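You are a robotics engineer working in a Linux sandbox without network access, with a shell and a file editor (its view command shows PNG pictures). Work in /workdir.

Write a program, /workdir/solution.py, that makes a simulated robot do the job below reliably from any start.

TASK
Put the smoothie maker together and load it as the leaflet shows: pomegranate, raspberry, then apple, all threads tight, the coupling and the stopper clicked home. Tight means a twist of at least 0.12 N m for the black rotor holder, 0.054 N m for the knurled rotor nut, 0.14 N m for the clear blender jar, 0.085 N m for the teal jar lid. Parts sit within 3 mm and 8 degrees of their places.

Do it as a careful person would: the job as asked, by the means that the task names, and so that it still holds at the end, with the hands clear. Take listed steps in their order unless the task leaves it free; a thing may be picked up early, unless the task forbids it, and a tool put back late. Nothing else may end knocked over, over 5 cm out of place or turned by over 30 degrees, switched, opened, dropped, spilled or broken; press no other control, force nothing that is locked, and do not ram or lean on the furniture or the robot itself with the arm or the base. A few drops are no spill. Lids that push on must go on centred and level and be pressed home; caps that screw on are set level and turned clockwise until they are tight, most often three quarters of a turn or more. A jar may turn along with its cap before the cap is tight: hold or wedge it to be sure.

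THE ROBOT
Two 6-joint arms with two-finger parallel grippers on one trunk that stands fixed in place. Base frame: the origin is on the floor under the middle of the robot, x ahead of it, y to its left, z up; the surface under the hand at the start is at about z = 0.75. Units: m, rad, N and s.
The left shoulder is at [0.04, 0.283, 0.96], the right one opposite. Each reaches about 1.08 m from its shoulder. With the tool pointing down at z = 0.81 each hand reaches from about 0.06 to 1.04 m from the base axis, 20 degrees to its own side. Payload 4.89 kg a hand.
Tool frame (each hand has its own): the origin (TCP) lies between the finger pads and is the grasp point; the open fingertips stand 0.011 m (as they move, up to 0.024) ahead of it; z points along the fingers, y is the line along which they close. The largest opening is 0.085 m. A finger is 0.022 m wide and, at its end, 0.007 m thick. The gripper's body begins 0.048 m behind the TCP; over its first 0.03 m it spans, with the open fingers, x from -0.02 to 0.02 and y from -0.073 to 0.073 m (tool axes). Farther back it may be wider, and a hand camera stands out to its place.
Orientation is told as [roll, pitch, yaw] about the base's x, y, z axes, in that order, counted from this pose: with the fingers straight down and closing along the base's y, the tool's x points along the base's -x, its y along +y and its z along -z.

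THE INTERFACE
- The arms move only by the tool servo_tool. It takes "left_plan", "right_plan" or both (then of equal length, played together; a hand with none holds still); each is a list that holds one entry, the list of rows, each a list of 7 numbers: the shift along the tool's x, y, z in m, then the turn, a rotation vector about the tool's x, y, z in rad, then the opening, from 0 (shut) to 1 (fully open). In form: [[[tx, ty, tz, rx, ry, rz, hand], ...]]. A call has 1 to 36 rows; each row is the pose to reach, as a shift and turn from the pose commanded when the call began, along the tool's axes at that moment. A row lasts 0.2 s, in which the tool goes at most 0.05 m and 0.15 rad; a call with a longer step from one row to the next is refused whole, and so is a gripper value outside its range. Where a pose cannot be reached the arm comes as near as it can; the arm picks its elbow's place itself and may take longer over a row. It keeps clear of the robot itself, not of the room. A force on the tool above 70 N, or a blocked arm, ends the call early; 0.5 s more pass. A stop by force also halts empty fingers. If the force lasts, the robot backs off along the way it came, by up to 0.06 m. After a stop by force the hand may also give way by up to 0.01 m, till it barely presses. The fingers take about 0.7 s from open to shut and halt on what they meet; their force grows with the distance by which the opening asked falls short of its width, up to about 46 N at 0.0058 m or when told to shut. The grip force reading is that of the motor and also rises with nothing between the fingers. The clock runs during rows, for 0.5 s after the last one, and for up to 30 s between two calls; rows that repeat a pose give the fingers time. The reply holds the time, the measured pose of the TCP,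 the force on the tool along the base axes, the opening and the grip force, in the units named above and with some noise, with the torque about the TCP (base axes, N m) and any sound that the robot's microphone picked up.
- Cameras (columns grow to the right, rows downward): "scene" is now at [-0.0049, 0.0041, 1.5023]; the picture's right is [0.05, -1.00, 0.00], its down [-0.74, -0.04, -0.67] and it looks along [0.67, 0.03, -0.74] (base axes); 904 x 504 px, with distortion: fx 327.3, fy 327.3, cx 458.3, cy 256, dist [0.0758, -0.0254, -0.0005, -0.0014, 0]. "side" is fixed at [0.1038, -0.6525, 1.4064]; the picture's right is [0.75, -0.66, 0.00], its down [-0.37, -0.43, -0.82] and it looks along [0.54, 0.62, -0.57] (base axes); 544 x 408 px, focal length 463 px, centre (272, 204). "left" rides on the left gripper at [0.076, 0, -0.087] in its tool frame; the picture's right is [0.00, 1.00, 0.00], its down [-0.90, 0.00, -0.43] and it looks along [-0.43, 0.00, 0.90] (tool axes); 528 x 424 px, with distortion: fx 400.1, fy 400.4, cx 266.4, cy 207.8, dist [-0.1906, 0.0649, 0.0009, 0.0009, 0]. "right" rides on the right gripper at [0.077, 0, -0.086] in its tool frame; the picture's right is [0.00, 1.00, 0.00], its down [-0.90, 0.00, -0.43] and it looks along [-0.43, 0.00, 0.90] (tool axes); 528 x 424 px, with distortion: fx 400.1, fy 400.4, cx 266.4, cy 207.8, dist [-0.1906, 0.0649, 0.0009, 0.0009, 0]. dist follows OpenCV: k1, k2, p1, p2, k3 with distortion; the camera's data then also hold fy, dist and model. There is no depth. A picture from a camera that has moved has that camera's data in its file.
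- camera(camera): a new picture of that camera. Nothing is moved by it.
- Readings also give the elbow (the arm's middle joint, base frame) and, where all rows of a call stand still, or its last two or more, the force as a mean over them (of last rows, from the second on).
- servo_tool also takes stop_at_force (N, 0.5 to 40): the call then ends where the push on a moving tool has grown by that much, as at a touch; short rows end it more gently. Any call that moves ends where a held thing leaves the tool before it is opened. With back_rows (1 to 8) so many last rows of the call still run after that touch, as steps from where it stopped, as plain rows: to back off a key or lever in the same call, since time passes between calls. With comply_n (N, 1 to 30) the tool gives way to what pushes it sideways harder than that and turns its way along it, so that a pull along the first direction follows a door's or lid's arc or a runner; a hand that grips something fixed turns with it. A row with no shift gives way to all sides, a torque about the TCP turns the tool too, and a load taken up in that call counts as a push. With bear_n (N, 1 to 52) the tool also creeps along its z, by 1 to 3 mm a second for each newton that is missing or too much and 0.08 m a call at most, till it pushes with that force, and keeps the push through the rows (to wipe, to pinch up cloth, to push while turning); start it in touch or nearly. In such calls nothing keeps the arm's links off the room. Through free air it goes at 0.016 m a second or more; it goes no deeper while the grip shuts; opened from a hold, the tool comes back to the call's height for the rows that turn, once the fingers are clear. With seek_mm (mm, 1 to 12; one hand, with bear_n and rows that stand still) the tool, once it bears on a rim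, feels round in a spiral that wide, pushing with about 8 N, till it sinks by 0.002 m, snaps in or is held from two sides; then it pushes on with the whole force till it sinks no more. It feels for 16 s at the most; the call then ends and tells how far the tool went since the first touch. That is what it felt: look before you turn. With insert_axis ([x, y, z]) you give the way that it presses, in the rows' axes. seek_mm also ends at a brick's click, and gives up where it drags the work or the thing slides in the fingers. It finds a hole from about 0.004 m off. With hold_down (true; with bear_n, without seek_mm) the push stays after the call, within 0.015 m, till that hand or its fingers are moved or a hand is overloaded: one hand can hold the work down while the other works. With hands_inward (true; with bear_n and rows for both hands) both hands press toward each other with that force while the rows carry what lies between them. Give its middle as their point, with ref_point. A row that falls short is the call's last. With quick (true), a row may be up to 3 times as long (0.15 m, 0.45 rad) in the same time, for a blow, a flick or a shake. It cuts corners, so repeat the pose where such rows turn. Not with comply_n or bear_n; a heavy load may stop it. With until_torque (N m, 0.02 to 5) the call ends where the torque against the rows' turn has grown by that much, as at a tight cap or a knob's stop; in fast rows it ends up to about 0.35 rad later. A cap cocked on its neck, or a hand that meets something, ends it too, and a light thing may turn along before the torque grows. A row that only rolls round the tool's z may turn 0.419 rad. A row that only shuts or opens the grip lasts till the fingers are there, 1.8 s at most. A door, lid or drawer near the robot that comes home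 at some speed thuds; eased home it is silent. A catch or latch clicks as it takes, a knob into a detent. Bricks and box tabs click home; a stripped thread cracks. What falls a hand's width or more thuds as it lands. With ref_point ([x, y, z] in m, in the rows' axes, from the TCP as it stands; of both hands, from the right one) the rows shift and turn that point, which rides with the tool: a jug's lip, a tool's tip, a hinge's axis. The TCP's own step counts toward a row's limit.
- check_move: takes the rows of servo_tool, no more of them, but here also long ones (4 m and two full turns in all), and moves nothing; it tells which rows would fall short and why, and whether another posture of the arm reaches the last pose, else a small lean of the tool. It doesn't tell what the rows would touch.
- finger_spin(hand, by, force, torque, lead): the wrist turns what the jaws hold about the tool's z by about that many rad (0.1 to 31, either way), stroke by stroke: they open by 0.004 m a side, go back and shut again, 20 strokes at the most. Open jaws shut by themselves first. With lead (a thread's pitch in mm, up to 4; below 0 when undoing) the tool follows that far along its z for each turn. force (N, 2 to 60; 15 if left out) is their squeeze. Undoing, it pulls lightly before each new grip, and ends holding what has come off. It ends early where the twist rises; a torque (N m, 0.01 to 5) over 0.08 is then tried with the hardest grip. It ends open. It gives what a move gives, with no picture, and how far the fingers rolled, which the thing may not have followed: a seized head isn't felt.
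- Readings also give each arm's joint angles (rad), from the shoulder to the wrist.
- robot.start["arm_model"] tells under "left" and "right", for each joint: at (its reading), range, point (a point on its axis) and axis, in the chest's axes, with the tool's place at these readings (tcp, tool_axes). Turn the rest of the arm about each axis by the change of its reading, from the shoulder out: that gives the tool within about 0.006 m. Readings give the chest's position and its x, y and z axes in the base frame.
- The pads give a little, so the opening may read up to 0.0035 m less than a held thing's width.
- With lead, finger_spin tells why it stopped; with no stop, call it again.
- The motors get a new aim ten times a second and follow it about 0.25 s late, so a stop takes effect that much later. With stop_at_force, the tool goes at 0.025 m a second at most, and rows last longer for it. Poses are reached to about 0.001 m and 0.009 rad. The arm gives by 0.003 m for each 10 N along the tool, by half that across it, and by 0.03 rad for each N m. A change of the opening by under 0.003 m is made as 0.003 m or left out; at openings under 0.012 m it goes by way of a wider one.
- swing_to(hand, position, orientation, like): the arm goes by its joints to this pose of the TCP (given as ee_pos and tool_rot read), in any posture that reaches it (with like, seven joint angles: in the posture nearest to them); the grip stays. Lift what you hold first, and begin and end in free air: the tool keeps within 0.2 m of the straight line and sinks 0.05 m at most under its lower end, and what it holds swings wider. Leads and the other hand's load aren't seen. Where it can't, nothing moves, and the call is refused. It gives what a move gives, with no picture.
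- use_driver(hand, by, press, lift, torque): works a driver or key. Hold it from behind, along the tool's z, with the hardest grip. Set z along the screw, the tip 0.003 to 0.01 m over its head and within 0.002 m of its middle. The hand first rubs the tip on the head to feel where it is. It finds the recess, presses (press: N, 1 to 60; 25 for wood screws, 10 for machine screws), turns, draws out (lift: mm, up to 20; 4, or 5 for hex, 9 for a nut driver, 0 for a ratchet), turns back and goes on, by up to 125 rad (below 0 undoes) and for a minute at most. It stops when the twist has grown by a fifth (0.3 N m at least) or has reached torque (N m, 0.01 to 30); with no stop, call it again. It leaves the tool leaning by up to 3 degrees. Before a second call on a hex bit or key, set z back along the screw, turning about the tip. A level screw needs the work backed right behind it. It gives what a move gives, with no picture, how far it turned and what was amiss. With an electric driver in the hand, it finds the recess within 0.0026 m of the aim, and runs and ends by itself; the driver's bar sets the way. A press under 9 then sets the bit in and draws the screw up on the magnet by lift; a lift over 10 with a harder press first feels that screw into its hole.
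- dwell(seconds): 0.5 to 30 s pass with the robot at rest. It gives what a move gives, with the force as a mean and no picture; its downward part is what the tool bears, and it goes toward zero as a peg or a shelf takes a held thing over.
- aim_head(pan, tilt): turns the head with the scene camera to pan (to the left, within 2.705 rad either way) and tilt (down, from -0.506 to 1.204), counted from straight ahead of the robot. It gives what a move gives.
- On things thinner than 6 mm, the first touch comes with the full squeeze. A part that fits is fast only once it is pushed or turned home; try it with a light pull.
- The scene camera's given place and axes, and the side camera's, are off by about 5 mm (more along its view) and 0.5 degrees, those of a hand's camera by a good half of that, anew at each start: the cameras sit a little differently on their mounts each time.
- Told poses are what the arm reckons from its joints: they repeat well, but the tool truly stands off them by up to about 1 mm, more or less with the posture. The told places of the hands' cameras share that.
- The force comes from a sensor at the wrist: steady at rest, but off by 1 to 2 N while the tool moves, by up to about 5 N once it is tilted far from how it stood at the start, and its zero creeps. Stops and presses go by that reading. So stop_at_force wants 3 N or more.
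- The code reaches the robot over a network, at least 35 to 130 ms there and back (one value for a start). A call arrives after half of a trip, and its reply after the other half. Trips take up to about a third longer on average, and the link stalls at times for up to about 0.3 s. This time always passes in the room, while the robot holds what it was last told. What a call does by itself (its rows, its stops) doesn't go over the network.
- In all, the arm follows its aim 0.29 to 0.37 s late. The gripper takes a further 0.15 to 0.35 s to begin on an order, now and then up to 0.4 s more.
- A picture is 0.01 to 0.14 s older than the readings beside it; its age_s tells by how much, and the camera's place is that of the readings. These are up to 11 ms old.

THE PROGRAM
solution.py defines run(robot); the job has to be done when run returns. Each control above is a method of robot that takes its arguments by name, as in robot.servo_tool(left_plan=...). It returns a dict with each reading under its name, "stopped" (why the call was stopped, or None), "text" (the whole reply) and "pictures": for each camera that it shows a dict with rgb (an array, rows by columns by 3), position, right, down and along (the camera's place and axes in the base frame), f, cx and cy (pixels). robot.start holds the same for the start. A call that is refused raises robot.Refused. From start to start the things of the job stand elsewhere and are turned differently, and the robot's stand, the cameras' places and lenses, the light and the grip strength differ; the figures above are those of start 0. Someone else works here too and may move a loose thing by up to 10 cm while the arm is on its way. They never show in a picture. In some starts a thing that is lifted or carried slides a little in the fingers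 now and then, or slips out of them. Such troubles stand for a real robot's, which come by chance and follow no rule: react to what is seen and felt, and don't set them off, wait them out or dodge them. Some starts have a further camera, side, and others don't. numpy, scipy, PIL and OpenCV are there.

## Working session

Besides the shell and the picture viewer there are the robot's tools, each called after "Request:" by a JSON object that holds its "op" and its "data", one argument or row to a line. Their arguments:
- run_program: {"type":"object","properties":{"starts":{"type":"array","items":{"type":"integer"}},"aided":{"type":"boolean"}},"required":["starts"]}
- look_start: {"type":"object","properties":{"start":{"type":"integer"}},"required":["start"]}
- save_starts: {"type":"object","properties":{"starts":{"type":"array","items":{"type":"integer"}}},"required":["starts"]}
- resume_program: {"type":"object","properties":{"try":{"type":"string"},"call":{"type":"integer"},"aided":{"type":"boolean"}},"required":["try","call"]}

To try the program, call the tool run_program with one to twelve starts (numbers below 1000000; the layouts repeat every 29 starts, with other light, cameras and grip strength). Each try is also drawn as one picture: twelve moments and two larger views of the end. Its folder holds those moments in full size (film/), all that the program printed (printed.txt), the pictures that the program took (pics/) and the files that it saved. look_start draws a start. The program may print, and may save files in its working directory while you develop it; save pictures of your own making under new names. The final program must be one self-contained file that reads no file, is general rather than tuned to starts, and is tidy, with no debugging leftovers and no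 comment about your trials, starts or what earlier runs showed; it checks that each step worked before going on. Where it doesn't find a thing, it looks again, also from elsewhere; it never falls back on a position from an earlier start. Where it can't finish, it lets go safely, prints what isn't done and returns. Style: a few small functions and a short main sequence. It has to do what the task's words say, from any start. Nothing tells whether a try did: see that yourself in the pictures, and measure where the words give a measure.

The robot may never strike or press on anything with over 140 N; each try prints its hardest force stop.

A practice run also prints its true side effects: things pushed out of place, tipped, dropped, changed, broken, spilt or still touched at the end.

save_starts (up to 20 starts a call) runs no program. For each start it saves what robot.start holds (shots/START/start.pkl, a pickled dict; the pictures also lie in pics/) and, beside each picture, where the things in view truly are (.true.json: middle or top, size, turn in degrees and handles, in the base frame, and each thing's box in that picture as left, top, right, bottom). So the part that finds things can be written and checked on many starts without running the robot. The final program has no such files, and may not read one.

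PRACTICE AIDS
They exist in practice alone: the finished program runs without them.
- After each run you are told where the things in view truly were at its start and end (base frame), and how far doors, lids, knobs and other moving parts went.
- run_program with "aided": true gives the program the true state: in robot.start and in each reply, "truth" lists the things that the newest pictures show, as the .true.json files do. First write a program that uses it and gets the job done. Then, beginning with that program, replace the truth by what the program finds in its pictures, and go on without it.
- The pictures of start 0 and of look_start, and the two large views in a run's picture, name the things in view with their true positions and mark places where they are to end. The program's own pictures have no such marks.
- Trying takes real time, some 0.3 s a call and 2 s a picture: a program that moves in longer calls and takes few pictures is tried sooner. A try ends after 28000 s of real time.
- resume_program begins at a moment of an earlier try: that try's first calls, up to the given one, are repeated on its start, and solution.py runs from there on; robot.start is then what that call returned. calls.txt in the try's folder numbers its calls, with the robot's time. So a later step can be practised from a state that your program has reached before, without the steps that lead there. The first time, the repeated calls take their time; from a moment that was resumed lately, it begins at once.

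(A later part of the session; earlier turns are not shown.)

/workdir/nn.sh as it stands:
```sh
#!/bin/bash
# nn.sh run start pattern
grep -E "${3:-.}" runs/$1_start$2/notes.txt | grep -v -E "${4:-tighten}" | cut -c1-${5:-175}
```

Request:
{"op": "run_program", "data": {
  "starts": [0,1,3,6,7,9,10,12],
  "aided": true
}}

```text
start 0: the program ran to its end; ended at 1405 s after 685 calls; force stops 0; side effects: mb stop is still touched; picture: runs/045_start0/film.png
truly, at the start (base frame, m): white motor base middle [0.796, -0.031, 0.788], turned -14.0 degrees; pink sealing ring middle [0.774, 0.115, 0.768], turned -65.0 degrees; steel rotor middle [0.856, 0.154, 0.771], turned -65.0 degrees; frozen pomegranate puck middle [0.573, -0.286, 0.763], turned -83.0 degrees; frozen raspberry puck middle [0.577, -0.194, 0.763], turned 115.0 degrees; frozen apple puck middle [0.758, -0.325, 0.763], turned -37.0 degrees; orange drive coupling middle [0.603, 0.046, 0.757], turned 169.0 degrees; black rotor holder middle [0.567, -0.056, 0.777], turned -66.0 degrees; knurled rotor nut middle [0.7, -0.033, 0.756], turned 110.0 degrees; clear blender jar middle [0.545, 0.149, 0.779], turned -173.0 degrees; teal jar lid middle [0.661, 0.112, 0.76], turned 171.0 degrees; white stopper middle [0.65, 0.036, 0.759], turned -17.0 degrees; long white plate middle [0.75, -0.23, 0.753], turned -90.0 degrees; red bottle cap middle [0.63, -0.395, 0.758], turned -90.0 degrees; pink bottle cap middle [0.695, -0.395, 0.758], turned -90.0 degrees; pomegranate shot bottle middle [0.77, -0.395, 0.79], turned -90.0 degrees
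truly, at the end (base frame, m): white motor base middle [0.79, -0.03, 0.788], turned -26.0 degrees; pink sealing ring middle [0.79, -0.03, 0.843], turned -4.0 degrees; steel rotor middle [0.79, -0.03, 0.859], turned -79.0 degrees; frozen pomegranate puck middle [0.791, -0.026, 0.89], turned -16.0 degrees; frozen raspberry puck middle [0.791, -0.029, 0.915], turned -173.0 degrees; frozen apple puck middle [0.789, -0.029, 0.941], turned 28.0 degrees; orange drive coupling middle [0.79, -0.03, 0.823], turned -172.0 degrees; black rotor holder middle [0.79, -0.03, 0.844], turned 165.0 degrees; knurled rotor nut middle [0.79, -0.03, 0.871], turned -92.0 degrees; clear blender jar middle [0.79, -0.03, 0.906], turned -175.0 degrees; teal jar lid middle [0.79, -0.03, 0.97], turned 120.0 degrees; white stopper middle [0.761, 0.009, 1.068], turned 109.0 degrees; small drying board middle [0.813, 0.133, 0.76], turned -64.0 degrees; smoothie maker leaflet middle [0.995, -0.22, 0.883], turned -91.0 degrees; long white plate middle [0.75, -0.23, 0.753], turned -90.0 degrees
Trouble: the left hand finds no way
Trouble: the left hand finds no way
Not done: stopper

start 1: the program ran to its end; ended at 284 s after 128 calls; force stops 0; side effects: mb base is still touched; picture: runs/045_start1/film.png
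truly, at the start (base frame, m): white motor base middle [0.821, -0.027, 0.788], turned 82.0 degrees; pink sealing ring middle [0.797, 0.192, 0.768], turned -91.0 degrees; steel rotor middle [0.888, 0.191, 0.771], turned -91.0 degrees; frozen pomegranate puck middle [0.706, -0.284, 0.763], turned 20.0 degrees; frozen raspberry puck middle [0.705, 0.049, 0.763], turned -45.0 degrees; frozen apple puck middle [0.82, -0.136, 0.77], turned 101.0 degrees; orange drive coupling middle [0.96, 0.212, 0.757], turned 146.0 degrees; black rotor holder middle [0.812, 0.081, 0.777], turned -87.0 degrees; knurled rotor nut middle [0.712, -0.086, 0.756], turned -50.0 degrees; clear blender jar middle [0.611, 0.026, 0.779], turned 151.0 degrees; teal jar lid middle [0.702, 0.143, 0.76], turned -101.0 degrees; white stopper middle [0.573, 0.169, 0.759], turned 163.0 degrees; small drying board middle [0.84, 0.192, 0.76], turned -91.0 degrees; red bottle cap middle [0.68, -0.345, 0.758], turned -90.0 degrees; pink bottle cap middle [0.68, -0.415, 0.758], turned -90.0 degrees; pink bottle cap middle [0.745, -0.345, 0.758], turned -90.0 degrees
truly, at the end (base frame, m): white motor base middle [0.82, -0.028, 0.788], turned 82.0 degrees; pink sealing ring middle [0.797, 0.192, 0.768], turned -91.0 degrees; steel rotor middle [0.888, 0.191, 0.771], turned -91.0 degrees; frozen pomegranate puck middle [0.706, -0.284, 0.763], turned 20.0 degrees; frozen raspberry puck middle [0.705, 0.049, 0.763], turned -45.0 degrees; frozen apple puck middle [0.82, -0.136, 0.77], turned 101.0 degrees; orange drive coupling middle [0.96, 0.212, 0.757], turned 146.0 degrees; black rotor holder middle [0.812, 0.081, 0.777], turned -87.0 degrees; knurled rotor nut middle [0.712, -0.086, 0.756], turned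 -50.0 degrees; clear blender jar middle [0.611, 0.026, 0.779], turned 151.0 degrees; teal jar lid middle [0.702, 0.143, 0.76], turned -101.0 degrees; white stopper middle [0.573, 0.169, 0.759], turned 163.0 degrees; long white plate middle [0.805, -0.168, 0.753], turned -90.0 degrees; small drying board middle [0.84, 0.192, 0.76], turned -91.0 degrees; smoothie maker leaflet middle [1.052, -0.156, 0.883], turned -87.0 degrees; pomegranate shot bottle middle [0.82, -0.345, 0.79], turned -90.0 degrees
Trouble: the base is not in the grip
Trouble: the base is not in the grip
Not done: coupling, holder, ring, rotor, nut, jar, pomegranate, raspberry, apple, lid, stopper

start 3: the program ran to its end; ended at 640 s after 319 calls; force stops 0; side effects: none; picture: runs/045_start3/film.png
truly, at the start (base frame, m): white motor base middle [0.767, -0.001, 0.788], turned -91.0 degrees; pink sealing ring middle [0.815, 0.223, 0.768], turned -99.0 degrees; steel rotor middle [0.905, 0.21, 0.771], turned -99.0 degrees; frozen pomegranate puck middle [0.903, -0.233, 0.763], turned 11.0 degrees; frozen raspberry puck middle [0.599, -0.038, 0.763], turned -103.0 degrees; frozen apple puck middle [0.754, -0.153, 0.77], turned -109.0 degrees; orange drive coupling middle [0.735, 0.198, 0.757], turned -37.0 degrees; black rotor holder middle [0.527, 0.159, 0.777], turned -57.0 degrees; knurled rotor nut middle [0.857, 0.135, 0.756], turned 39.0 degrees; clear blender jar middle [0.907, 0.035, 0.779], turned -94.0 degrees; teal jar lid middle [0.643, 0.104, 0.76], turned -128.0 degrees; white stopper middle [0.767, 0.12, 0.759], turned 159.0 degrees; red bottle cap middle [0.68, -0.295, 0.758], turned -90.0 degrees; pink bottle cap middle [0.68, -0.365, 0.758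], turned -90.0 degrees; pink bottle cap middle [0.745, -0.295, 0.758], turned -90.0 degrees; small drying board middle [0.857, 0.217, 0.76], turned -99.0 degrees
truly, at the end (base frame, m): white motor base middle [0.767, -0.001, 0.788], turned -91.0 degrees; pink sealing ring middle [0.766, -0.001, 0.85], turned 3.0 degrees; steel rotor middle [0.903, 0.21, 0.771], turned -98.0 degrees; frozen pomegranate puck middle [0.903, -0.233, 0.763], turned 11.0 degrees; frozen raspberry puck middle [0.599, -0.038, 0.763], turned -103.0 degrees; frozen apple puck middle [0.62, -0.221, 0.763], turned -109.0 degrees; orange drive coupling middle [0.767, -0.001, 0.823], turned 75.0 degrees; black rotor holder middle [0.767, -0.001, 0.844], turned -179.0 degrees; knurled rotor nut middle [0.857, 0.135, 0.756], turned 39.0 degrees; clear blender jar middle [0.601, 0.239, 0.811], turned 147.0 degrees; teal jar lid middle [0.643, 0.104, 0.76], turned -128.0 degrees; white stopper middle [0.7, 0.179, 0.759], turned 145.0 degrees; small drying board middle [0.857, 0.217, 0.76], turned -99.0 degrees; long white plate middle [0.8, -0.13, 0.753], turned -90.0 degrees
Trouble: the left hand was stopped: stopped in row 2 (left hand): the held thing left the tool; the commanded pose is now the measured one
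Trouble: no way to take the ring
Not done: ring, rotor, nut, jar, pomegranate, raspberry, apple, lid, stopper

start 6: the program ran to its end; ended at 518 s after 262 calls; force stops 0; side effects: mb drive is still touched; picture: runs/045_start6/film.png
truly, at the start (base frame, m): white motor base middle [0.776, 0.021, 0.788], turned -91.0 degrees; pink sealing ring middle [0.797, 0.256, 0.768], turned -91.0 degrees; steel rotor middle [0.888, 0.255, 0.771], turned -91.0 degrees; frozen pomegranate puck middle [0.639, -0.045, 0.763], turned -29.0 degrees; frozen raspberry puck middle [0.896, -0.188, 0.768], turned -77.0 degrees; frozen apple puck middle [0.874, -0.107, 0.77], turned 168.0 degrees; orange drive coupling middle [0.989, 0.274, 0.757], turned -61.0 degrees; black rotor holder middle [0.879, 0.157, 0.777], turned 0.0 degrees; knurled rotor nut middle [0.608, -0.158, 0.756], turned 59.0 degrees; clear blender jar middle [0.584, 0.261, 0.779], turned 37.0 degrees; teal jar lid middle [0.6, 0.042, 0.76], turned 107.0 degrees; white stopper middle [0.898, -0.03, 0.759], turned 91.0 degrees; red bottle cap middle [0.68, -0.295, 0.758], turned -90.0 degrees; long white plate middle [0.8, -0.136, 0.753], turned -91.0 degrees; pink bottle cap middle [0.745, -0.295, 0.758], turned -90.0 degrees; pink bottle cap middle [0.68, -0.365, 0.758], turned -90.0 degrees
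truly, at the end (base frame, m): white motor base middle [0.776, 0.021, 0.788], turned -91.0 degrees; pink sealing ring middle [0.679, 0.138, 0.752], turned -108.0 degrees; steel rotor middle [0.886, 0.255, 0.771], turned -91.0 degrees; frozen pomegranate puck middle [0.639, -0.045, 0.763], turned -29.0 degrees; frozen raspberry puck middle [0.6, -0.242, 0.763], turned -78.0 degrees; frozen apple puck middle [0.54, -0.101, 0.763], turned -178.0 degrees; orange drive coupling middle [0.701, 0.24, 0.757], turned -83.0 degrees; black rotor holder middle [0.879, 0.157, 0.777], turned 0.0 degrees; knurled rotor nut middle [0.608, -0.158, 0.756], turned 59.0 degrees; clear blender jar middle [0.581, 0.259, 0.811], turned -39.0 degrees; teal jar lid middle [0.6, 0.042, 0.76], turned 107.0 degrees; white stopper middle [0.58, 0.14, 0.759], turned 109.0 degrees; small drying board middle [0.839, 0.256, 0.76], turned -91.0 degrees; long white plate middle [0.8, -0.136, 0.753], turned -91.0 degrees
Trouble: the coupling is not in the grip
Trouble: the coupling is not in the grip
Not done: coupling, holder, ring, rotor, nut, jar, pomegranate, raspberry, apple, lid, stopper

start 7: the program ran to its end; ended at 1341 s after 671 calls; force stops 0; side effects: none; picture: runs/045_start7/film.png
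truly, at the start (base frame, m): white motor base middle [0.706, 0.107, 0.788], turned 164.0 degrees; pink sealing ring middle [0.93, 0.229, 0.768], turned -100.0 degrees; steel rotor middle [1.02, 0.214, 0.771], turned -100.0 degrees; frozen pomegranate puck middle [0.934, -0.265, 0.763], turned -99.0 degrees; frozen raspberry puck middle [0.962, -0.051, 0.763], turned -126.0 degrees; frozen apple puck middle [0.777, -0.053, 0.763], turned 75.0 degrees; orange drive coupling middle [0.742, 0.013, 0.757], turned -179.0 degrees; black rotor holder middle [0.927, 0.08, 0.777], turned -103.0 degrees; knurled rotor nut middle [0.677, -0.134, 0.756], turned -158.0 degrees; clear blender jar middle [0.817, 0.279, 0.779], turned 156.0 degrees; teal jar lid middle [0.673, -0.039, 0.76], turned -14.0 degrees; white stopper middle [0.863, -0.103, 0.759], turned 69.0 degrees; red bottle cap middle [0.78, -0.345, 0.758], turned -90.0 degrees; pink bottle cap middle [0.78, -0.415, 0.758], turned -90.0 degrees; pink bottle cap middle [0.845, -0.345, 0.758], turned -90.0 degrees; yellow bottle cap middle [0.845, -0.415, 0.758], turned -90.0 degrees
truly, at the end (base frame, m): white motor base middle [0.704, 0.119, 0.788], turned 155.0 degrees; pink sealing ring middle [0.704, 0.119, 0.843], turned -55.0 degrees; steel rotor middle [0.704, 0.119, 0.859], turned -101.0 degrees; frozen pomegranate puck middle [0.706, 0.12, 0.89], turned -30.0 degrees; frozen raspberry puck middle [0.703, 0.118, 0.915], turned -80.0 degrees; frozen apple puck middle [0.702, 0.117, 0.941], turned 135.0 degrees; orange drive coupling middle [0.704, 0.119, 0.823], turned -118.0 degrees; black rotor holder middle [0.704, 0.119, 0.844], turned 127.0 degrees; knurled rotor nut middle [0.704, 0.119, 0.871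], turned -87.0 degrees; clear blender jar middle [0.704, 0.119, 0.906], turned 22.0 degrees; teal jar lid middle [0.704, 0.119, 0.97], turned -33.0 degrees; white stopper middle [0.704, 0.119, 0.983], turned 145.0 degrees; small drying board middle [0.971, 0.221, 0.76], turned -100.0 degrees
Trouble: the stopper is not home
Not done: stopper

start 9: the program ran to its end; ended at 1755 s after 850 calls; force stops 0; side effects: none; picture: runs/045_start9/film.png
truly, at the start (base frame, m): white motor base middle [0.713, -0.025, 0.788], turned -92.0 degrees; pink sealing ring middle [0.737, 0.239, 0.768], turned -82.0 degrees; steel rotor middle [0.827, 0.252, 0.771], turned -82.0 degrees; frozen pomegranate puck middle [0.724, -0.244, 0.77], turned 23.0 degrees; frozen raspberry puck middle [0.8, -0.233, 0.77], turned -71.0 degrees; frozen apple puck middle [0.842, -0.023, 0.763], turned 9.0 degrees; orange drive coupling middle [0.496, 0.152, 0.757], turned 45.0 degrees; black rotor holder middle [0.739, 0.104, 0.777], turned -94.0 degrees; knurled rotor nut middle [0.622, 0.02, 0.756], turned 1.0 degrees; clear blender jar middle [0.973, 0.149, 0.779], turned 28.0 degrees; teal jar lid middle [0.512, -0.111, 0.76], turned -123.0 degrees; white stopper middle [0.605, 0.087, 0.759], turned -121.0 degrees; red bottle cap middle [0.63, -0.345, 0.758], turned -90.0 degrees; long white plate middle [0.712, -0.218, 0.753], turned -80.0 degrees; pink bottle cap middle [0.695, -0.345, 0.758], turned -90.0 degrees; pink bottle cap middle [0.63, -0.415, 0.758], turned -90.0 degrees
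truly, at the end (base frame, m): white motor base middle [0.723, -0.03, 0.788], turned -104.0 degrees; pink sealing ring middle [0.722, -0.029, 0.843], turned -82.0 degrees; steel rotor middle [0.722, -0.029, 0.859], turned -29.0 degrees; frozen pomegranate puck middle [0.723, -0.03, 0.889], turned 106.0 degrees; frozen raspberry puck middle [0.722, -0.028, 0.915], turned 6.0 degrees; frozen apple puck middle [0.725, -0.031, 0.941], turned 72.0 degrees; orange drive coupling middle [0.723, -0.03, 0.823], turned 48.0 degrees; black rotor holder middle [0.723, -0.03, 0.844], turned 124.0 degrees; knurled rotor nut middle [0.723, -0.03, 0.871], turned 114.0 degrees; clear blender jar middle [0.723, -0.03, 0.906], turned -140.0 degrees; teal jar lid middle [0.723, -0.03, 0.97], turned -143.0 degrees; white stopper middle [0.723, -0.03, 0.983], turned -64.0 degrees
Trouble: the right hand was stopped: stopped in row 3 (right hand): the held thing left the tool; the commanded pose is now the measured one
Trouble: the pomegranate has slid in the fingers
The smoothie maker is put together and loaded.

start 10: the program ran to its end; ended at 686 s after 328 calls; force stops 0; side effects: none; picture: runs/045_start10/film.png
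truly, at the start (base frame, m): white motor base middle [0.69, -0.096, 0.788], turned 85.0 degrees; pink sealing ring middle [0.725, 0.152, 0.768], turned -80.0 degrees; steel rotor middle [0.814, 0.169, 0.771], turned -80.0 degrees; frozen pomegranate puck middle [0.863, -0.117, 0.763], turned 121.0 degrees; frozen raspberry puck middle [0.551, -0.027, 0.763], turned -135.0 degrees; frozen apple puck middle [0.51, -0.165, 0.763], turned 28.0 degrees; orange drive coupling middle [0.594, 0.192, 0.757], turned 88.0 degrees; black rotor holder middle [0.826, 0.002, 0.777], turned 14.0 degrees; knurled rotor nut middle [0.575, 0.141, 0.756], turned 90.0 degrees; clear blender jar middle [0.94, 0.134, 0.779], turned -62.0 degrees; teal jar lid middle [0.68, 0.017, 0.76], turned -83.0 degrees; white stopper middle [0.584, -0.257, 0.759], turned -13.0 degrees; pomegranate shot bottle middle [0.77, -0.395, 0.79], turned -90.0 degrees; pink bottle cap middle [0.695, -0.395, 0.758], turned -90.0 degrees; red bottle cap middle [0.63, -0.395, 0.758], turned -90.0 degrees; apple shot bottle middle [0.77, -0.465, 0.79], turned -90.0 degrees
truly, at the end (base frame, m): white motor base middle [0.69, -0.095, 0.788], turned 85.0 degrees; pink sealing ring middle [0.69, -0.096, 0.85], turned 1.0 degrees; steel rotor middle [0.816, 0.169, 0.771], turned -79.0 degrees; frozen pomegranate puck middle [0.559, -0.34, 0.763], turned 92.0 degrees; frozen raspberry puck middle [0.551, -0.027, 0.763], turned -135.0 degrees; frozen apple puck middle [0.51, -0.165, 0.763], turned 28.0 degrees; orange drive coupling middle [0.69, -0.095, 0.823], turned 140.0 degrees; black rotor holder middle [0.69, -0.095, 0.844], turned -100.0 degrees; knurled rotor nut middle [0.575, 0.141, 0.756], turned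 90.0 degrees; clear blender jar middle [0.5, 0.059, 0.811], turned -144.0 degrees; teal jar lid middle [0.68, 0.017, 0.76], turned -83.0 degrees; white stopper middle [0.584, -0.257, 0.759], turned -13.0 degrees
Trouble: the left hand was stopped: stopped in row 2 (left hand): the held thing left the tool; the commanded pose is now the measured one
Trouble: the ring is not to be seen
Not done: ring, rotor, nut, jar, pomegranate, raspberry, apple, lid, stopper

start 12: the program ran to its end; ended at 517 s after 243 calls; force stops 0; side effects: mb drive is still touched; picture: runs/045_start12/film.png
truly, at the start (base frame, m): white motor base middle [0.801, -0.088, 0.788], turned -103.0 degrees; pink sealing ring middle [0.784, 0.139, 0.768], turned -92.0 degrees; steel rotor middle [0.875, 0.135, 0.771], turned -92.0 degrees; frozen pomegranate puck middle [0.689, -0.322, 0.763], turned -134.0 degrees; frozen raspberry puck middle [0.808, -0.23, 0.77], turned -32.0 degrees; frozen apple puck middle [0.921, -0.066, 0.763], turned -105.0 degrees; orange drive coupling middle [0.69, 0.121, 0.757], turned -78.0 degrees; black rotor holder middle [0.643, -0.091, 0.777], turned 55.0 degrees; knurled rotor nut middle [0.68, 0.221, 0.756], turned -89.0 degrees; clear blender jar middle [1.021, 0.13, 0.779], turned -109.0 degrees; teal jar lid middle [0.593, 0.168, 0.76], turned 41.0 degrees; white stopper middle [0.685, 0.012, 0.759], turned -163.0 degrees; red bottle cap middle [0.68, -0.395, 0.758], turned -90.0 degrees; pink bottle cap middle [0.68, -0.465, 0.758], turned -90.0 degrees; pink bottle cap middle [0.745, -0.395, 0.758], turned -90.0 degrees; yellow bottle cap middle [0.745, -0.465, 0.758], turned -90.0 degrees
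truly, at the end (base frame, m): white motor base middle [0.801, -0.088, 0.788], turned -103.0 degrees; pink sealing ring middle [0.599, 0.059, 0.752], turned -153.0 degrees; steel rotor middle [0.561, -0.04, 0.755], turned -106.0 degrees; frozen pomegranate puck middle [0.689, -0.322, 0.763], turned -134.0 degrees; frozen raspberry puck middle [0.808, -0.23, 0.77], turned -32.0 degrees; frozen apple puck middle [0.582, -0.18, 0.763], turned -105.0 degrees; orange drive coupling middle [0.687, 0.119, 0.757], turned -83.0 degrees; black rotor holder middle [0.643, -0.091, 0.777], turned 55.0 degrees; knurled rotor nut middle [0.68, 0.221, 0.756], turned -89.0 degrees; clear blender jar middle [0.501, 0.12, 0.811], turned -150.0 degrees; teal jar lid middle [0.593, 0.168, 0.76], turned 41.0 degrees; white stopper middle [0.685, 0.012, 0.759], turned -163.0 degrees; small drying board middle [0.826, 0.138, 0.76], turned -92.0 degrees; long white plate middle [0.786, -0.219, 0.753], turned -87.0 degrees
Trouble: the coupling is not in the grip
Trouble: the coupling is not in the grip
Not done: coupling, holder, ring, rotor, nut, jar, pomegranate, raspberry, apple, lid, stopper
```

```bash
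cd /workdir; ./nn.sh 045 9 'held|set |seek|probe|check|tight|loose|gather|TROUBLE|sought|>>|trace|put' 'sank and|again' 165 | sed -n '/coupling/,$p' | sed 's/ t[0-9]* p/ p/; s/true //' | cut -c1-135
```

```text
[281 p70] held 0.0 coupling [0.9,-0.2,-0.1] tilt 0 w 0.0163
[283 p70] set coupling left foot 0.0731 [-0.0,0.1] [-0.6,-1.2,-0.1] -0.020
[290 p70] >> ['heard: snap']
[290 p70] probe coupling 0.0051 -0.0005 [-13.3,7.0,44.2] ['heard: snap']
[313 p75] held 0.0 holder [0.9,-0.1,-0.0] tilt 0 w 0.0589
[315 p75] set holder left foot 0.0730 [-0.8,0.1] [-1.0,-2.1,1.0] -0.020
[319 p75]   loose [0.03,0.04] 0.030 0.849 [2.7,-2.2,5.3]
[327 p75]   tight [0.14,0.15,0.16,0.18,0.2,0.2,0.21] -0.430 0.849 [-0.8,-0.3,5.0]
[333 p75] probe holder 0.0002 0.0002 [-2.3,-0.6,5.9] 
[351 p79] trace holder 0.87 [-1.6,0.8,0.0] e[-0.3,0.6,-0.5]
[355 p80] held 0.0 ring [0.7,-0.2,-0.4] tilt 0 w 0.0061
[357 p80] set ring left foot 0.1022 [0.6,-0.2] [0.0,-1.1,1.4] -0.010
[363 p80] gather 0.0589 [-0.1,0.3,10.5] [0.2,-1.2,1.0]
[369 p80] gather 0.0589 [-0.1,0.0,10.7] [1.6,0.7,1.0]
[375 p80] probe ring -0.0004 -0.0006 [-2.1,1.0,9.6] 
[394 p84] trace ring 0.96 [0.0,0.4,0.0] e[-0.3,-0.1,0.0]
[398 p85] held 0.0 rotor [0.5,0.0,-0.4] tilt 0 w 0.0258
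[400 p85] set rotor left foot 0.1043 [0.2,0.5] [-0.1,-1.7,1.2] -0.010
[407 p86] check rotor 0.61 [-0.6,-0.0,0.0] e[-0.2,0.4,0.0] 0
[423 p90] trace ring 0.86 [0.0,-0.0,0.0] e[-0.2,-0.2,0.0]
[427 p91] held 1.0 nut [0.2,-0.4,0.6] tilt 0 w 0.0209
[429 p91] set nut left foot 0.1199 [0.5,-0.2] [-0.4,-0.6,0.8] -0.010
[433 p91]   loose [-0.01,-0.02] 0.030 0.897 [-5.6,0.7,6.9]
[436 p91]   loose [0.02,0.0] -2.330 0.896 [-2.6,-0.1,6.0]
[443 p91]   loose [-0.01,0.0] 0.040 0.896 [-0.1,0.0,6.3]
[446 p91]   loose [0.0,-0.01] -2.330 0.896 [-0.9,0.7,6.3]
[453 p91]   loose [0.0,-0.01] 0.030 0.895 [-1.4,-0.5,6.5]
[456 p91]   loose [-0.01,-0.01] -2.330 0.895 [-2.3,-0.7,6.5]
[463 p91]   loose [-0.02,-0.02] 0.030 0.894 [1.9,0.6,5.2]
[466 p91]   loose [-0.01,0.0] -2.320 0.893 [-1.1,1.0,5.6]
[473 p91]   loose [-0.01,-0.01] 0.040 0.892 [1.6,0.3,5.7]
[476 p91]   loose [-0.01,-0.01] -2.330 0.892 [-0.8,0.9,5.8]
[483 p91]   loose [-0.01,-0.01] 0.030 0.892 [-2.5,0.7,6.1]
[486 p91]   loose [-0.01,-0.01] -2.330 0.891 [-1.6,0.3,7.0]
[493 p91]   loose [-0.01,-0.01] 0.040 0.891 [-1.8,-0.6,5.7]
[496 p91]   loose [-0.01,0.0] -2.330 0.891 [-2.5,0.3,4.7]
[503 p91]   loose [-0.01,-0.04] 0.030 0.890 [-1.5,0.0,5.0]
[516 p91]   tight [0.05,0.05,0.06,0.06,0.07,0.07,0.07,0.07,0.08,0.07,0.08,0.19] -0.720 0.890 [-2.3,-0.2,6.1]
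[522 p91] probe nut -0.0008 -0.0009 [-2.2,0.4,6.2] 
[541 p95] trace ring 0.73 [0.8,-0.4,0.0] e[0.4,-0.1,0.0]
[546 p96] held 0.0 jar [-0.3,0.3,-0.1] tilt 0 w 0.0585
[548 p96] set jar left foot 0.1011 [0.3,0.4] [-0.4,0.8,1.2] -0.020
[549 p96] seek foot 0.1025 [5.3,-2.0] None
[552 p96]   loose [0.01,0.01] 0.040 0.967 [4.1,1.5,6.8]
[555 p96]   loose [0.01,0.01] -2.320 0.965 [4.4,1.3,5.4]
[562 p96]   loose [0.03,-0.02] 0.030 0.965 [3.7,-3.1,5.6]
[569 p96]   tight [0.06,0.14,0.19,0.2,0.33,0.49] -2.320 0.962 [-1.7,-2.6,6.0]
[575 p96] probe jar -0.0004 -0.0005 [-1.9,-0.5,5.6] 
[605 p102] trace jar 0.62 [0.0,-0.8,0.0] e[1.0,-1.9,0.5]
[609 p103] held 11.0 pomegranate [-2.3,-0.6,6.4] tilt 0 w 0.0456
[609 p103] TROUBLE the pomegranate has slid in the fingers ['work', 'mount', 'set_on']
[616 p104] held 12.0 pomegranate [-2.0,-0.6,6.4] tilt 0 w 0.0456
[617 p104] put pomegranate [0.3,0.5,6.2]
[675 p124] trace jar 0.71 [0.0,-0.0,0.0] e[-1.1,0.2,0.5]
[679 p125] held 0.0 pomegranate [0.6,0.6,0.7] tilt 0 w 0.0464
[681 p125] set pomegranate left foot 0.2032 [0.2,-0.1] [-0.8,-0.2,1.3] -0.010
[682 p125] >> ['heard: thud']
[688 p126] check pomegranate 0.81 [-1.2,0.3,0.0] e[0.2,0.2,0.0] 0
[708 p130] trace jar 0.68 [0.0,-0.0,0.0] e[1.0,-1.9,0.5]
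[712 p131] held 0.0 raspberry [-1.9,-0.1,0.4] tilt 0 w 0.0464
[714 p131] set raspberry right foot 0.2033 [0.2,0.3] [-0.8,-0.2,1.8] 0.000
[721 p132] check raspberry 0.89 [-1.5,2.4,0.0] e[2.1,-3.6,0.0] 0
[741 p136] trace jar 0.78 [0.0,-0.0,0.0] e[-1.0,0.2,0.5]
[745 p137] held 1.0 apple [-0.9,-0.2,0.4] tilt 0 w 0.046
[747 p137] set apple left foot 0.2026 [-0.4,-0.0] [-1.3,0.0,1.4] -0.030
[754 p138] check apple 0.75 [3.0,-2.1,0.0] e[-3.4,1.1,1.0] 0
[774 p142] trace jar 0.64 [0.0,-0.0,0.0] e[0.7,-2.0,0.5]
[778 p143] held 0.0 lid [-2.2,-0.9,-0.4] tilt 0 w 0.0578
[780 p143] set lid right foot 0.2170 [-0.1,-0.1] [-0.7,0.0,1.4] -0.010
[781 p143] seek foot 0.2155 [-4.3,1.0] None
[784 p143]   loose [0.01,0.02] 0.030 0.992 [4.3,1.0,4.6]
[787 p143]   loose [0.0,0.01] -2.330 0.991 [5.7,2.8,6.3]
[794 p143]   loose [0.02,0.02] 1.410 0.991 [3.4,3.6,8.6]
[805 p143]   tight [0.06,0.08,0.1,0.1,0.11,0.11,0.13,0.14,0.13,0.16] -0.270 0.990 [3.9,0.2,5.5]
[811 p143] probe lid -0.0016 -0.0017 [-0.8,0.1,5.7] 
[832 p147] trace lid 0.88 [0.0,0.4,0.0] e[-1.1,-0.2,1.5]
[836 p148] held 0.0 stopper [-0.3,0.0,-0.8] tilt 1 w 0.0247
[838 p148] set stopper left foot 0.2290 [0.7,-0.4] [-0.1,-0.1,-0.7] -0.020
[839 p148] seek foot 0.2251 [-0.3,-5.1] None
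[845 p148] >> ['heard: snap']
[845 p148] probe stopper -0.0006 -0.0021 [-3.6,1.9,34.4] ['heard: snap']
```

```bash
cd /workdir; f() { sed 's/ t[0-9]* p/ p/; s/true //' | cut -c1-${1:-150}; }; for s in 0 7; do echo == $s; ./nn.sh 045 $s 'set |seek|probe|check|tight|gather|TROUBLE|sought|>>' 'sank and|again' 260 | f 130; done; echo == 9;  ./nn.sh 045 9 'held [1-9]|TROUBLE|sought|>>|put|survey' 'sank and|again' 260 | f 260 | head -22
```

```text
== 0
[154 p39] set coupling right foot 0.0734 [0.5,0.4] [1.1,0.2,-0.8] -0.010
[161 p39] >> ['heard: snap']
[161 p39] probe coupling 0.0044 0.0000 [-9.1,-4.3,45.7] ['heard: snap']
[186 p44] set holder right foot 0.0725 [0.1,0.5] [1.4,0.1,-0.1] -0.030
[199 p44]   tight [0.12,0.14,0.15,0.15,0.17,0.19,0.21,0.21] -0.420 0.850 [-0.4,-0.3,3.8]
[205 p44] probe holder 0.0007 0.0007 [-0.3,0.0,5.7] 
[229 p49] set ring right foot 0.1035 [0.3,0.5] [0.5,0.5,1.8] 0.000
[235 p49] gather 0.0593 [1.6,0.0,10.5] [3.5,0.5,1.4]
[241 p49] gather 0.0588 [0.1,-0.3,10.3] [1.0,0.5,0.4]
[247 p49] probe ring 0.0108 -0.0003 [-1.5,0.4,9.6] 
[271 p54] set rotor right foot 0.1198 [0.9,1.0] [4.6,1.6,-0.9] 0.000
[279 p55] check rotor 0.59 [-1.2,3.9,0.0] e[-0.1,-4.5,0.0] 0
[301 p60] set nut right foot 0.1212 [-0.0,0.3] [0.5,0.2,1.3] -0.020
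[386 p60]   tight [0.05,0.05,0.05,0.07,0.09,0.11,0.08] -0.510 0.890 [-0.1,-0.3,5.5]
[392 p60] probe nut -0.0003 -0.0004 [0.3,0.1,4.8] 
[418 p65] set jar right foot 0.1072 [-0.7,-0.0] [0.5,0.2,-1.1] -0.010
[419 p65] seek foot 0.1018 [3.9,2.2] None
[441 p65]   tight [0.19,0.2,0.19,0.28,0.45] -2.100 0.962 [-0.8,-4.5,7.0]
[447 p65] probe jar 0.0000 -0.0001 [0.3,0.2,6.5] 
[472 p70] set pomegranate right foot 0.2031 [-0.1,-0.2] [0.6,-0.2,1.2] -0.010
[479 p71] check pomegranate 0.82 [0.3,3.0,0.0] e[-2.9,-3.6,0.0] 0
[501 p76] set raspberry right foot 0.2030 [0.4,0.4] [1.1,0.1,1.3] -0.010
[508 p77] check raspberry 0.87 [1.2,-0.9,0.0] e[-2.3,1.3,0.0] 0
[530 p82] set apple right foot 0.2029 [0.1,0.1] [1.5,0.9,1.5] 0.000
[537 p83] check apple 0.72 [-2.1,0.6,0.0] e[-0.7,-0.4,1.0] 0
[559 p88] set lid right foot 0.2172 [0.6,0.0] [1.7,0.3,1.0] -0.020
[560 p88] seek foot 0.2153 [-4.4,-0.3] None
[590 p88]   tight [0.02,0.09,0.09,0.11,0.11,0.12,0.13,0.14,0.15] 1.770 0.989 [-2.3,-2.2,5.4]
[596 p88] probe lid -0.0016 -0.0016 [1.1,0.1,5.7] 
[618 p92] TROUBLE the left hand finds no way ['work', 'mount', 'set_on', 'travel']
[685 p113] TROUBLE the left hand finds no way ['work', 'mount', 'set_on', 'travel']
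== 7
[202 p47] set coupling right foot 0.0760 [-0.0,0.2] [0.6,1.1,1.4] -0.010
[209 p47] >> ['heard: snap']
[209 p47] probe coupling 0.0054 -0.0005 [-5.0,-4.5,45.5] ['heard: snap']
[237 p52] set holder left foot 0.0691 [-0.1,0.3] [0.5,1.1,0.2] 0.060
[249 p52]   tight [0.12,0.15,0.16,0.16,0.17,0.18,0.2,0.22] -0.450 0.850 [-1.2,1.2,6.4]
[255 p52] probe holder 0.0005 0.0005 [0.2,0.7,5.1] 
[279 p57] set ring left foot 0.1035 [0.1,0.2] [0.3,0.8,1.2] 0.050
[285 p57] gather 0.0587 [-0.2,-0.4,10.9] [1.0,-2.3,2.2]
[291 p57] gather 0.0587 [0.2,-0.5,9.7] [1.1,-2.6,0.0]
[297 p57] probe ring 0.0002 -0.0002 [-2.5,1.6,10.3] 
[321 p62] set rotor left foot 0.1207 [-0.8,0.4] [-0.4,0.4,0.2] 0.040
[329 p63] check rotor 0.59 [0.9,-0.9,0.0] e[-0.7,2.2,0.0] 0
[356 p68] set nut right foot 0.1211 [0.6,-0.5] [1.4,0.9,0.4] 0.000
[439 p68]   tight [0.06,0.06,0.06,0.07,0.07,0.08,0.08,0.1] -0.560 0.892 [-1.5,0.3,7.1]
[445 p68] probe nut -0.0008 -0.0010 [-0.4,0.2,5.2] 
[472 p73] set jar left foot 0.1016 [-1.3,1.4] [-1.9,3.5,0.4] 0.030
[473 p73] seek foot 0.1020 [0.8,4.7] None
[492 p73]   tight [0.14,0.19,0.2,0.21,0.49] -2.110 0.962 [-0.5,2.2,6.2]
[498 p73] probe jar -0.0001 -0.0002 [-0.7,2.3,4.5] 
[525 p78] set pomegranate right foot 0.2029 [-0.0,0.1] [0.8,1.1,0.1] -0.010
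[532 p79] check pomegranate 0.81 [0.6,-0.3,0.0] e[-0.8,-1.0,0.0] 0
[554 p84] set raspberry right foot 0.2028 [0.0,-0.3] [0.8,-0.3,0.4] 0.000
[561 p85] check raspberry 0.89 [-1.5,-2.7,0.0] e[1.5,1.7,0.0] 0
[583 p90] set apple right foot 0.2029 [-0.3,0.4] [1.0,1.3,0.7] 0.000
[590 p91] check apple 0.76 [-2.4,-3.3,0.0] e[1.9,2.1,1.0] 0
[612 p96] set lid right foot 0.2171 [0.1,-0.7] [0.7,1.4,0.1] 0.000
[613 p96] seek foot 0.2151 [2.0,6.0] None
[633 p96]   tight [0.09,0.11,0.12,0.13,0.13,0.15] -0.430 0.990 [-3.1,2.4,5.9]
[639 p96] probe lid -0.0020 -0.0021 [0.9,2.2,5.0] 
[663 p101] set stopper right foot 0.2299 [0.4,0.2] [1.2,1.3,-0.3] 0.010
[670 p101] >> ['heard: snap']
[670 p101] probe stopper -0.0005 -0.0023 [0.0,-0.1,35.1] ['heard: snap']
[671 p101] TROUBLE the stopper is not home ['work', 'mount', 'probe']
== 9
[41 p16] survey base 0.73 e[-1.0,-0.6,0.0] coup 0.63 e[-0.3,-1.1,0.0] hold 0.57 e[0.4,0.1,0.5] ring 0.47 e[-1.0,-0.1,0.5] roto 0.43 e[-1.4,0.6,0.0] nut 0.46 e[0.5,-1.4,0.0] jar 0.56 e[-0.6,0.5,0.4] pome 0.62 e[0.9,-2.0,0.0] rasp 0.70 e[1.2,-2.2,0.0] appl 0
[83 p26] held 1.0 ring [0.8,-2.1,-2.0] tilt 4 w 0.0042
[84 p26] put ring [0.2,0.0,-4.3]
[107 p30] put pomegranate [0.4,0.1,0.3]
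[128 p34] put raspberry [-0.5,0.1,-0.0]
[152 p38] put apple [0.5,-0.1,0.6]
[173 p42] put jar [-0.1,0.1,0.5]
[193 p45] >> ['stopped in row 3 (right hand): the held thing left the tool; the commanded pose is now the measured one']
[193 p45] TROUBLE the right hand was stopped: stopped in row 3 (right hand): the held thing left the tool; the commanded pose is now the measured one ['work', 'work0', 'make_room', 'put_down', 'travel', 'go']
[237 p61] sought jar 0.47 True [0.4322,0.0654,0.7794] e[0.2,-0.6,-0.6] 90
[237 p61] survey base 0.73 e[-1.1,-0.4,0.0] coup 0.63 e[-0.3,-1.1,0.0] hold 0.57 e[0.4,0.1,0.5] ring 0.47 e[0.1,2.3,0.5] roto 0.43 e[0.6,-0.4,0.0] nut 0.46 e[0.5,-1.4,0.0] jar 0.56 e[0.2,-0.6,-0.6] pome 0.62 e[-0.5,-0.8,0.0] rasp 0.70 e[0.5,-1.9,0.0] appl
[254 p65] put jar [-0.2,-0.4,-2.4]
[290 p70] >> ['heard: snap']
[427 p91] held 1.0 nut [0.2,-0.4,0.6] tilt 0 w 0.0209
[609 p103] held 11.0 pomegranate [-2.3,-0.6,6.4] tilt 0 w 0.0456
[609 p103] TROUBLE the pomegranate has slid in the fingers ['work', 'mount', 'set_on']
[616 p104] held 12.0 pomegranate [-2.0,-0.6,6.4] tilt 0 w 0.0456
[617 p104] put pomegranate [0.3,0.5,6.2]
[658 p120] survey base 0.73 e[-0.8,0.2,0.0] coup 0.63 e[-0.8,0.2,0.0] hold 0.57 e[-0.8,0.2,-0.5] ring 0.47 e[0.2,0.2,0.0] roto 0.43 e[0.2,-0.8,0.0] nut 0.46 e[-0.8,0.2,0.0] jar 0.56 e[-0.8,0.2,0.5] pome 0.62 e[1.3,-0.5,0.0] rasp 0.70 e[0.5,-1.9,0.0] appl
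[682 p125] >> ['heard: thud']
[745 p137] held 1.0 apple [-0.9,-0.2,0.4] tilt 0 w 0.046
[845 p148] >> ['heard: snap']
```

```bash
cd /workdir; f() { sed 's/ t[0-9]* p/ p/; s/true //' | cut -c1-${1:-150}; }; for s in 1 6 12; do echo == $s; ./nn.sh 045 $s 'gripped (coup|base)|hover (coup|base)' xx 260 | f 130; done; for s in 3 10; do echo == $s; ./nn.sh 045 $s 'set ring|gather|TROUBLE|sought' xx 260 | f 200; n=$(grep TROUBLE runs/045_start$s/notes.txt | head -1 | sed 's/^.\([0-9]*\).*/\1/'); sed -n "$((n-3)),${n}p" runs/045_start$s/log.txt | cut -c1-200; done; grep -h "seek_mm" runs/045_start{0,7,9}/log.txt | sed 's/.*F\[/F[/' | cut -c1-230 | tail -8
```

```text
== 1
[72 p24] hover base right m 4 tilt 0.000 score 0.79 [0.3,-0.3,0.0] e[0.4,-1.2,0.0]
[75 p24] gripped base 0.0733 [-0.5,0.2,0.0]
[125 p42] hover base right m 4 tilt 0.000 score 0.79 [0.3,0.3,0.0] e[0.3,0.1,0.0]
[128 p42] gripped base 0.0733 [-0.9,0.3,0.0]
== 6
[75 p24] hover coupling left m 4 tilt 0.180 score 0.81 [0.0,0.3,0.0] e[1.2,0.6,0.0]
[78 p24] gripped coupling 0.0164 [0.3,-0.7,0.3]
[205 p48] hover coupling left m 4 tilt 0.000 score 0.84 [-0.3,-0.3,0.0] e[1.3,0.0,0.0]
[208 p48] gripped coupling 0.0152 [-0.6,-0.1,0.4]
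[259 p66] hover coupling left m 4 tilt 0.000 score 0.85 [-0.3,0.0,0.0] e[1.6,0.7,0.0]
[262 p66] gripped coupling 0.0152 [0.1,0.1,0.8]
== 12
[186 p44] hover coupling right m 4 tilt 0.000 score 0.75 [0.6,-0.6,0.0] e[-1.1,0.1,0.0]
[189 p44] gripped coupling 0.0151 [-1.1,0.4,0.6]
[240 p62] hover coupling right m 4 tilt 0.000 score 0.74 [0.3,-0.6,0.0] e[-1.6,0.5,0.0]
[243 p62] gripped coupling 0.0151 [-0.8,0.1,0.2]
== 3
[238 p51] set ring left foot 0.1021 [-0.2,0.2] [0.6,-0.6,1.2] 0.010
[244 p51] gather 0.0583 [-0.3,-0.5,9.5] [0.7,-0.5,-0.1]
[250 p51] gather 0.0583 [0.8,0.4,11.0] [3.5,0.9,2.1]
[257 p51] TROUBLE the left hand was stopped: stopped in row 2 (left hand): the held thing left the tool; the commanded pose is now the measured one ['work', 'mount', 'probe', 'go']
[319 p71] TROUBLE no way to take the ring ['work', 'work0', 'make_room', 'next_errand']
254 servo_  t523.5 n1 g54 L [0.7662,-0.0006,0.8875] [0.004,-0.002,-0.916] F[0.7,0.0,0.2] T[-0.03,0.1,0.06] w0.0544 
255 servo_ stop_at_force=4 t525.7 n9 g54 L [0.7673,-0.0008,0.8705] [0.004,-0.002,-0.916] F[1.5,0.6,-1.5] T[0.05,0.04,0.04] w0.0547 ["stopped in row 8 (left hand): the force on the tool changed by as m
256 servo_ bear_n=10 t528.9 n12 g54 L [0.7674,-0.0009,0.8657] [-0.002,-0.005,-0.918] F[1.2,1.1,10.1] T[-0.08,0.16,0.0] w0.0551 
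257 servo_  t530.0 n2 g54 L [0.7656,-0.0012,0.8953] [0.0,-0.003,-0.918] F[0.6,-0.6,-0.3] T[0.07,0.12,0.02] w0.0439 ['stopped in row 2 (left hand): the held thing left the tool; the commanded pose is n
== 10
[266 p53] set ring left foot 0.1026 [-0.2,0.1] [-0.3,-0.3,1.4] 0.020
[272 p53] gather 0.0591 [-0.4,0.5,10.2] [-0.2,2.7,0.7]
[278 p53] gather 0.0587 [0.0,-0.2,9.9] [-0.3,-0.5,0.7]
[285 p53] TROUBLE the left hand was stopped: stopped in row 2 (left hand): the held thing left the tool; the commanded pose is now the measured one ['work', 'mount', 'probe', 'go']
[328 p69] sought ring 0.11 True [0.8291,-0.4051,0.7794] e[139.1,-309.1,-70.6] 14
[328 p69] TROUBLE the ring is not to be seen ['work', 'work0', 'survey', 'learn']
282 servo_  t606.1 n1 g54 L [0.6902,-0.0959,0.8877] [-0.002,0.003,-1.061] F[0.6,-0.4,0.3] T[0.05,0.1,0.01] w0.0545 
283 servo_ stop_at_force=4 t608.3 n9 g54 L [0.6917,-0.0955,0.8711] [-0.002,0.003,-1.061] F[1.5,0.3,0.1] T[0.04,-0.02,0.03] w0.0551 ["stopped in row 8 (left hand): the force on the tool changed by as m
284 servo_ bear_n=10 t611.5 n12 g54 L [0.6915,-0.0958,0.8707] [0.003,0.0,-1.061] F[0.3,3.9,11.4] T[0.13,0.09,0.01] w0.0554 
285 servo_  t612.6 n2 g54 L [0.6897,-0.0965,0.895] [0.002,0.0,-1.061] F[0.3,-0.5,-0.1] T[0.04,0.04,0.0] w0.0531 ['stopped in row 2 (left hand): the held thing left the tool; the commanded pose is now 
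F[1.3,-6.5,8.2] T[-0.67,0.22,0.01] w0.0587 ['the right tool went since the first touch: [0.0018, 0.0067, -0.0019]']
F[0.1,0.9,0.6] T[-0.1,0.01,0.01] w0.0245 ['the right tool went since the first touch: [0.0004, 0.0005, -0.005]', 'stopped in row 4 (right hand): it sank and bears again, or is held from two sides; the commanded pose is now the mea
F[-1.0,-0.8,-0.1] T[0.11,0.01,-0.01] w0.0198 ['the left tool went since the first touch: [-0.0013, 0.0003, -0.0022]', 'stopped in row 4 (left hand): it sank and bears again, or is held from two sides; the commanded pose is now the
F[1.7,-1.2,0.8] T[0.09,0.02,-0.02] w0.0589 ['the left tool went since the first touch: [0.0014, -0.0001, -0.0037]', 'stopped in row 4 (left hand): it sank and bears again, or is held from two sides; the commanded pose is now the m
F[-1.4,0.7,1.6] T[0.08,-0.04,-0.03] w0.0209 ['the left tool went since the first touch: [0.0001, -0.0003, 0.0]', 'stopped in row 4 (left hand): it sank and bears again, or is held from two sides; the commanded pose is now the meas
F[-7.5,5.6,10.3] T[0.28,-0.15,0.0] w0.0585 ['the left tool went since the first touch: [0.0051, -0.0022, 0.0015]']
F[5.9,2.6,8.1] T[-0.02,-0.3,0.0] w0.0574 ['the right tool went since the first touch: [-0.0043, 0.0013, -0.0017]']
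F[2.0,4.4,8.4] T[0.22,-0.14,-0.01] w0.0247 ['the left tool went since the first touch: [-0.0007, -0.0047, 0.0008]']
```

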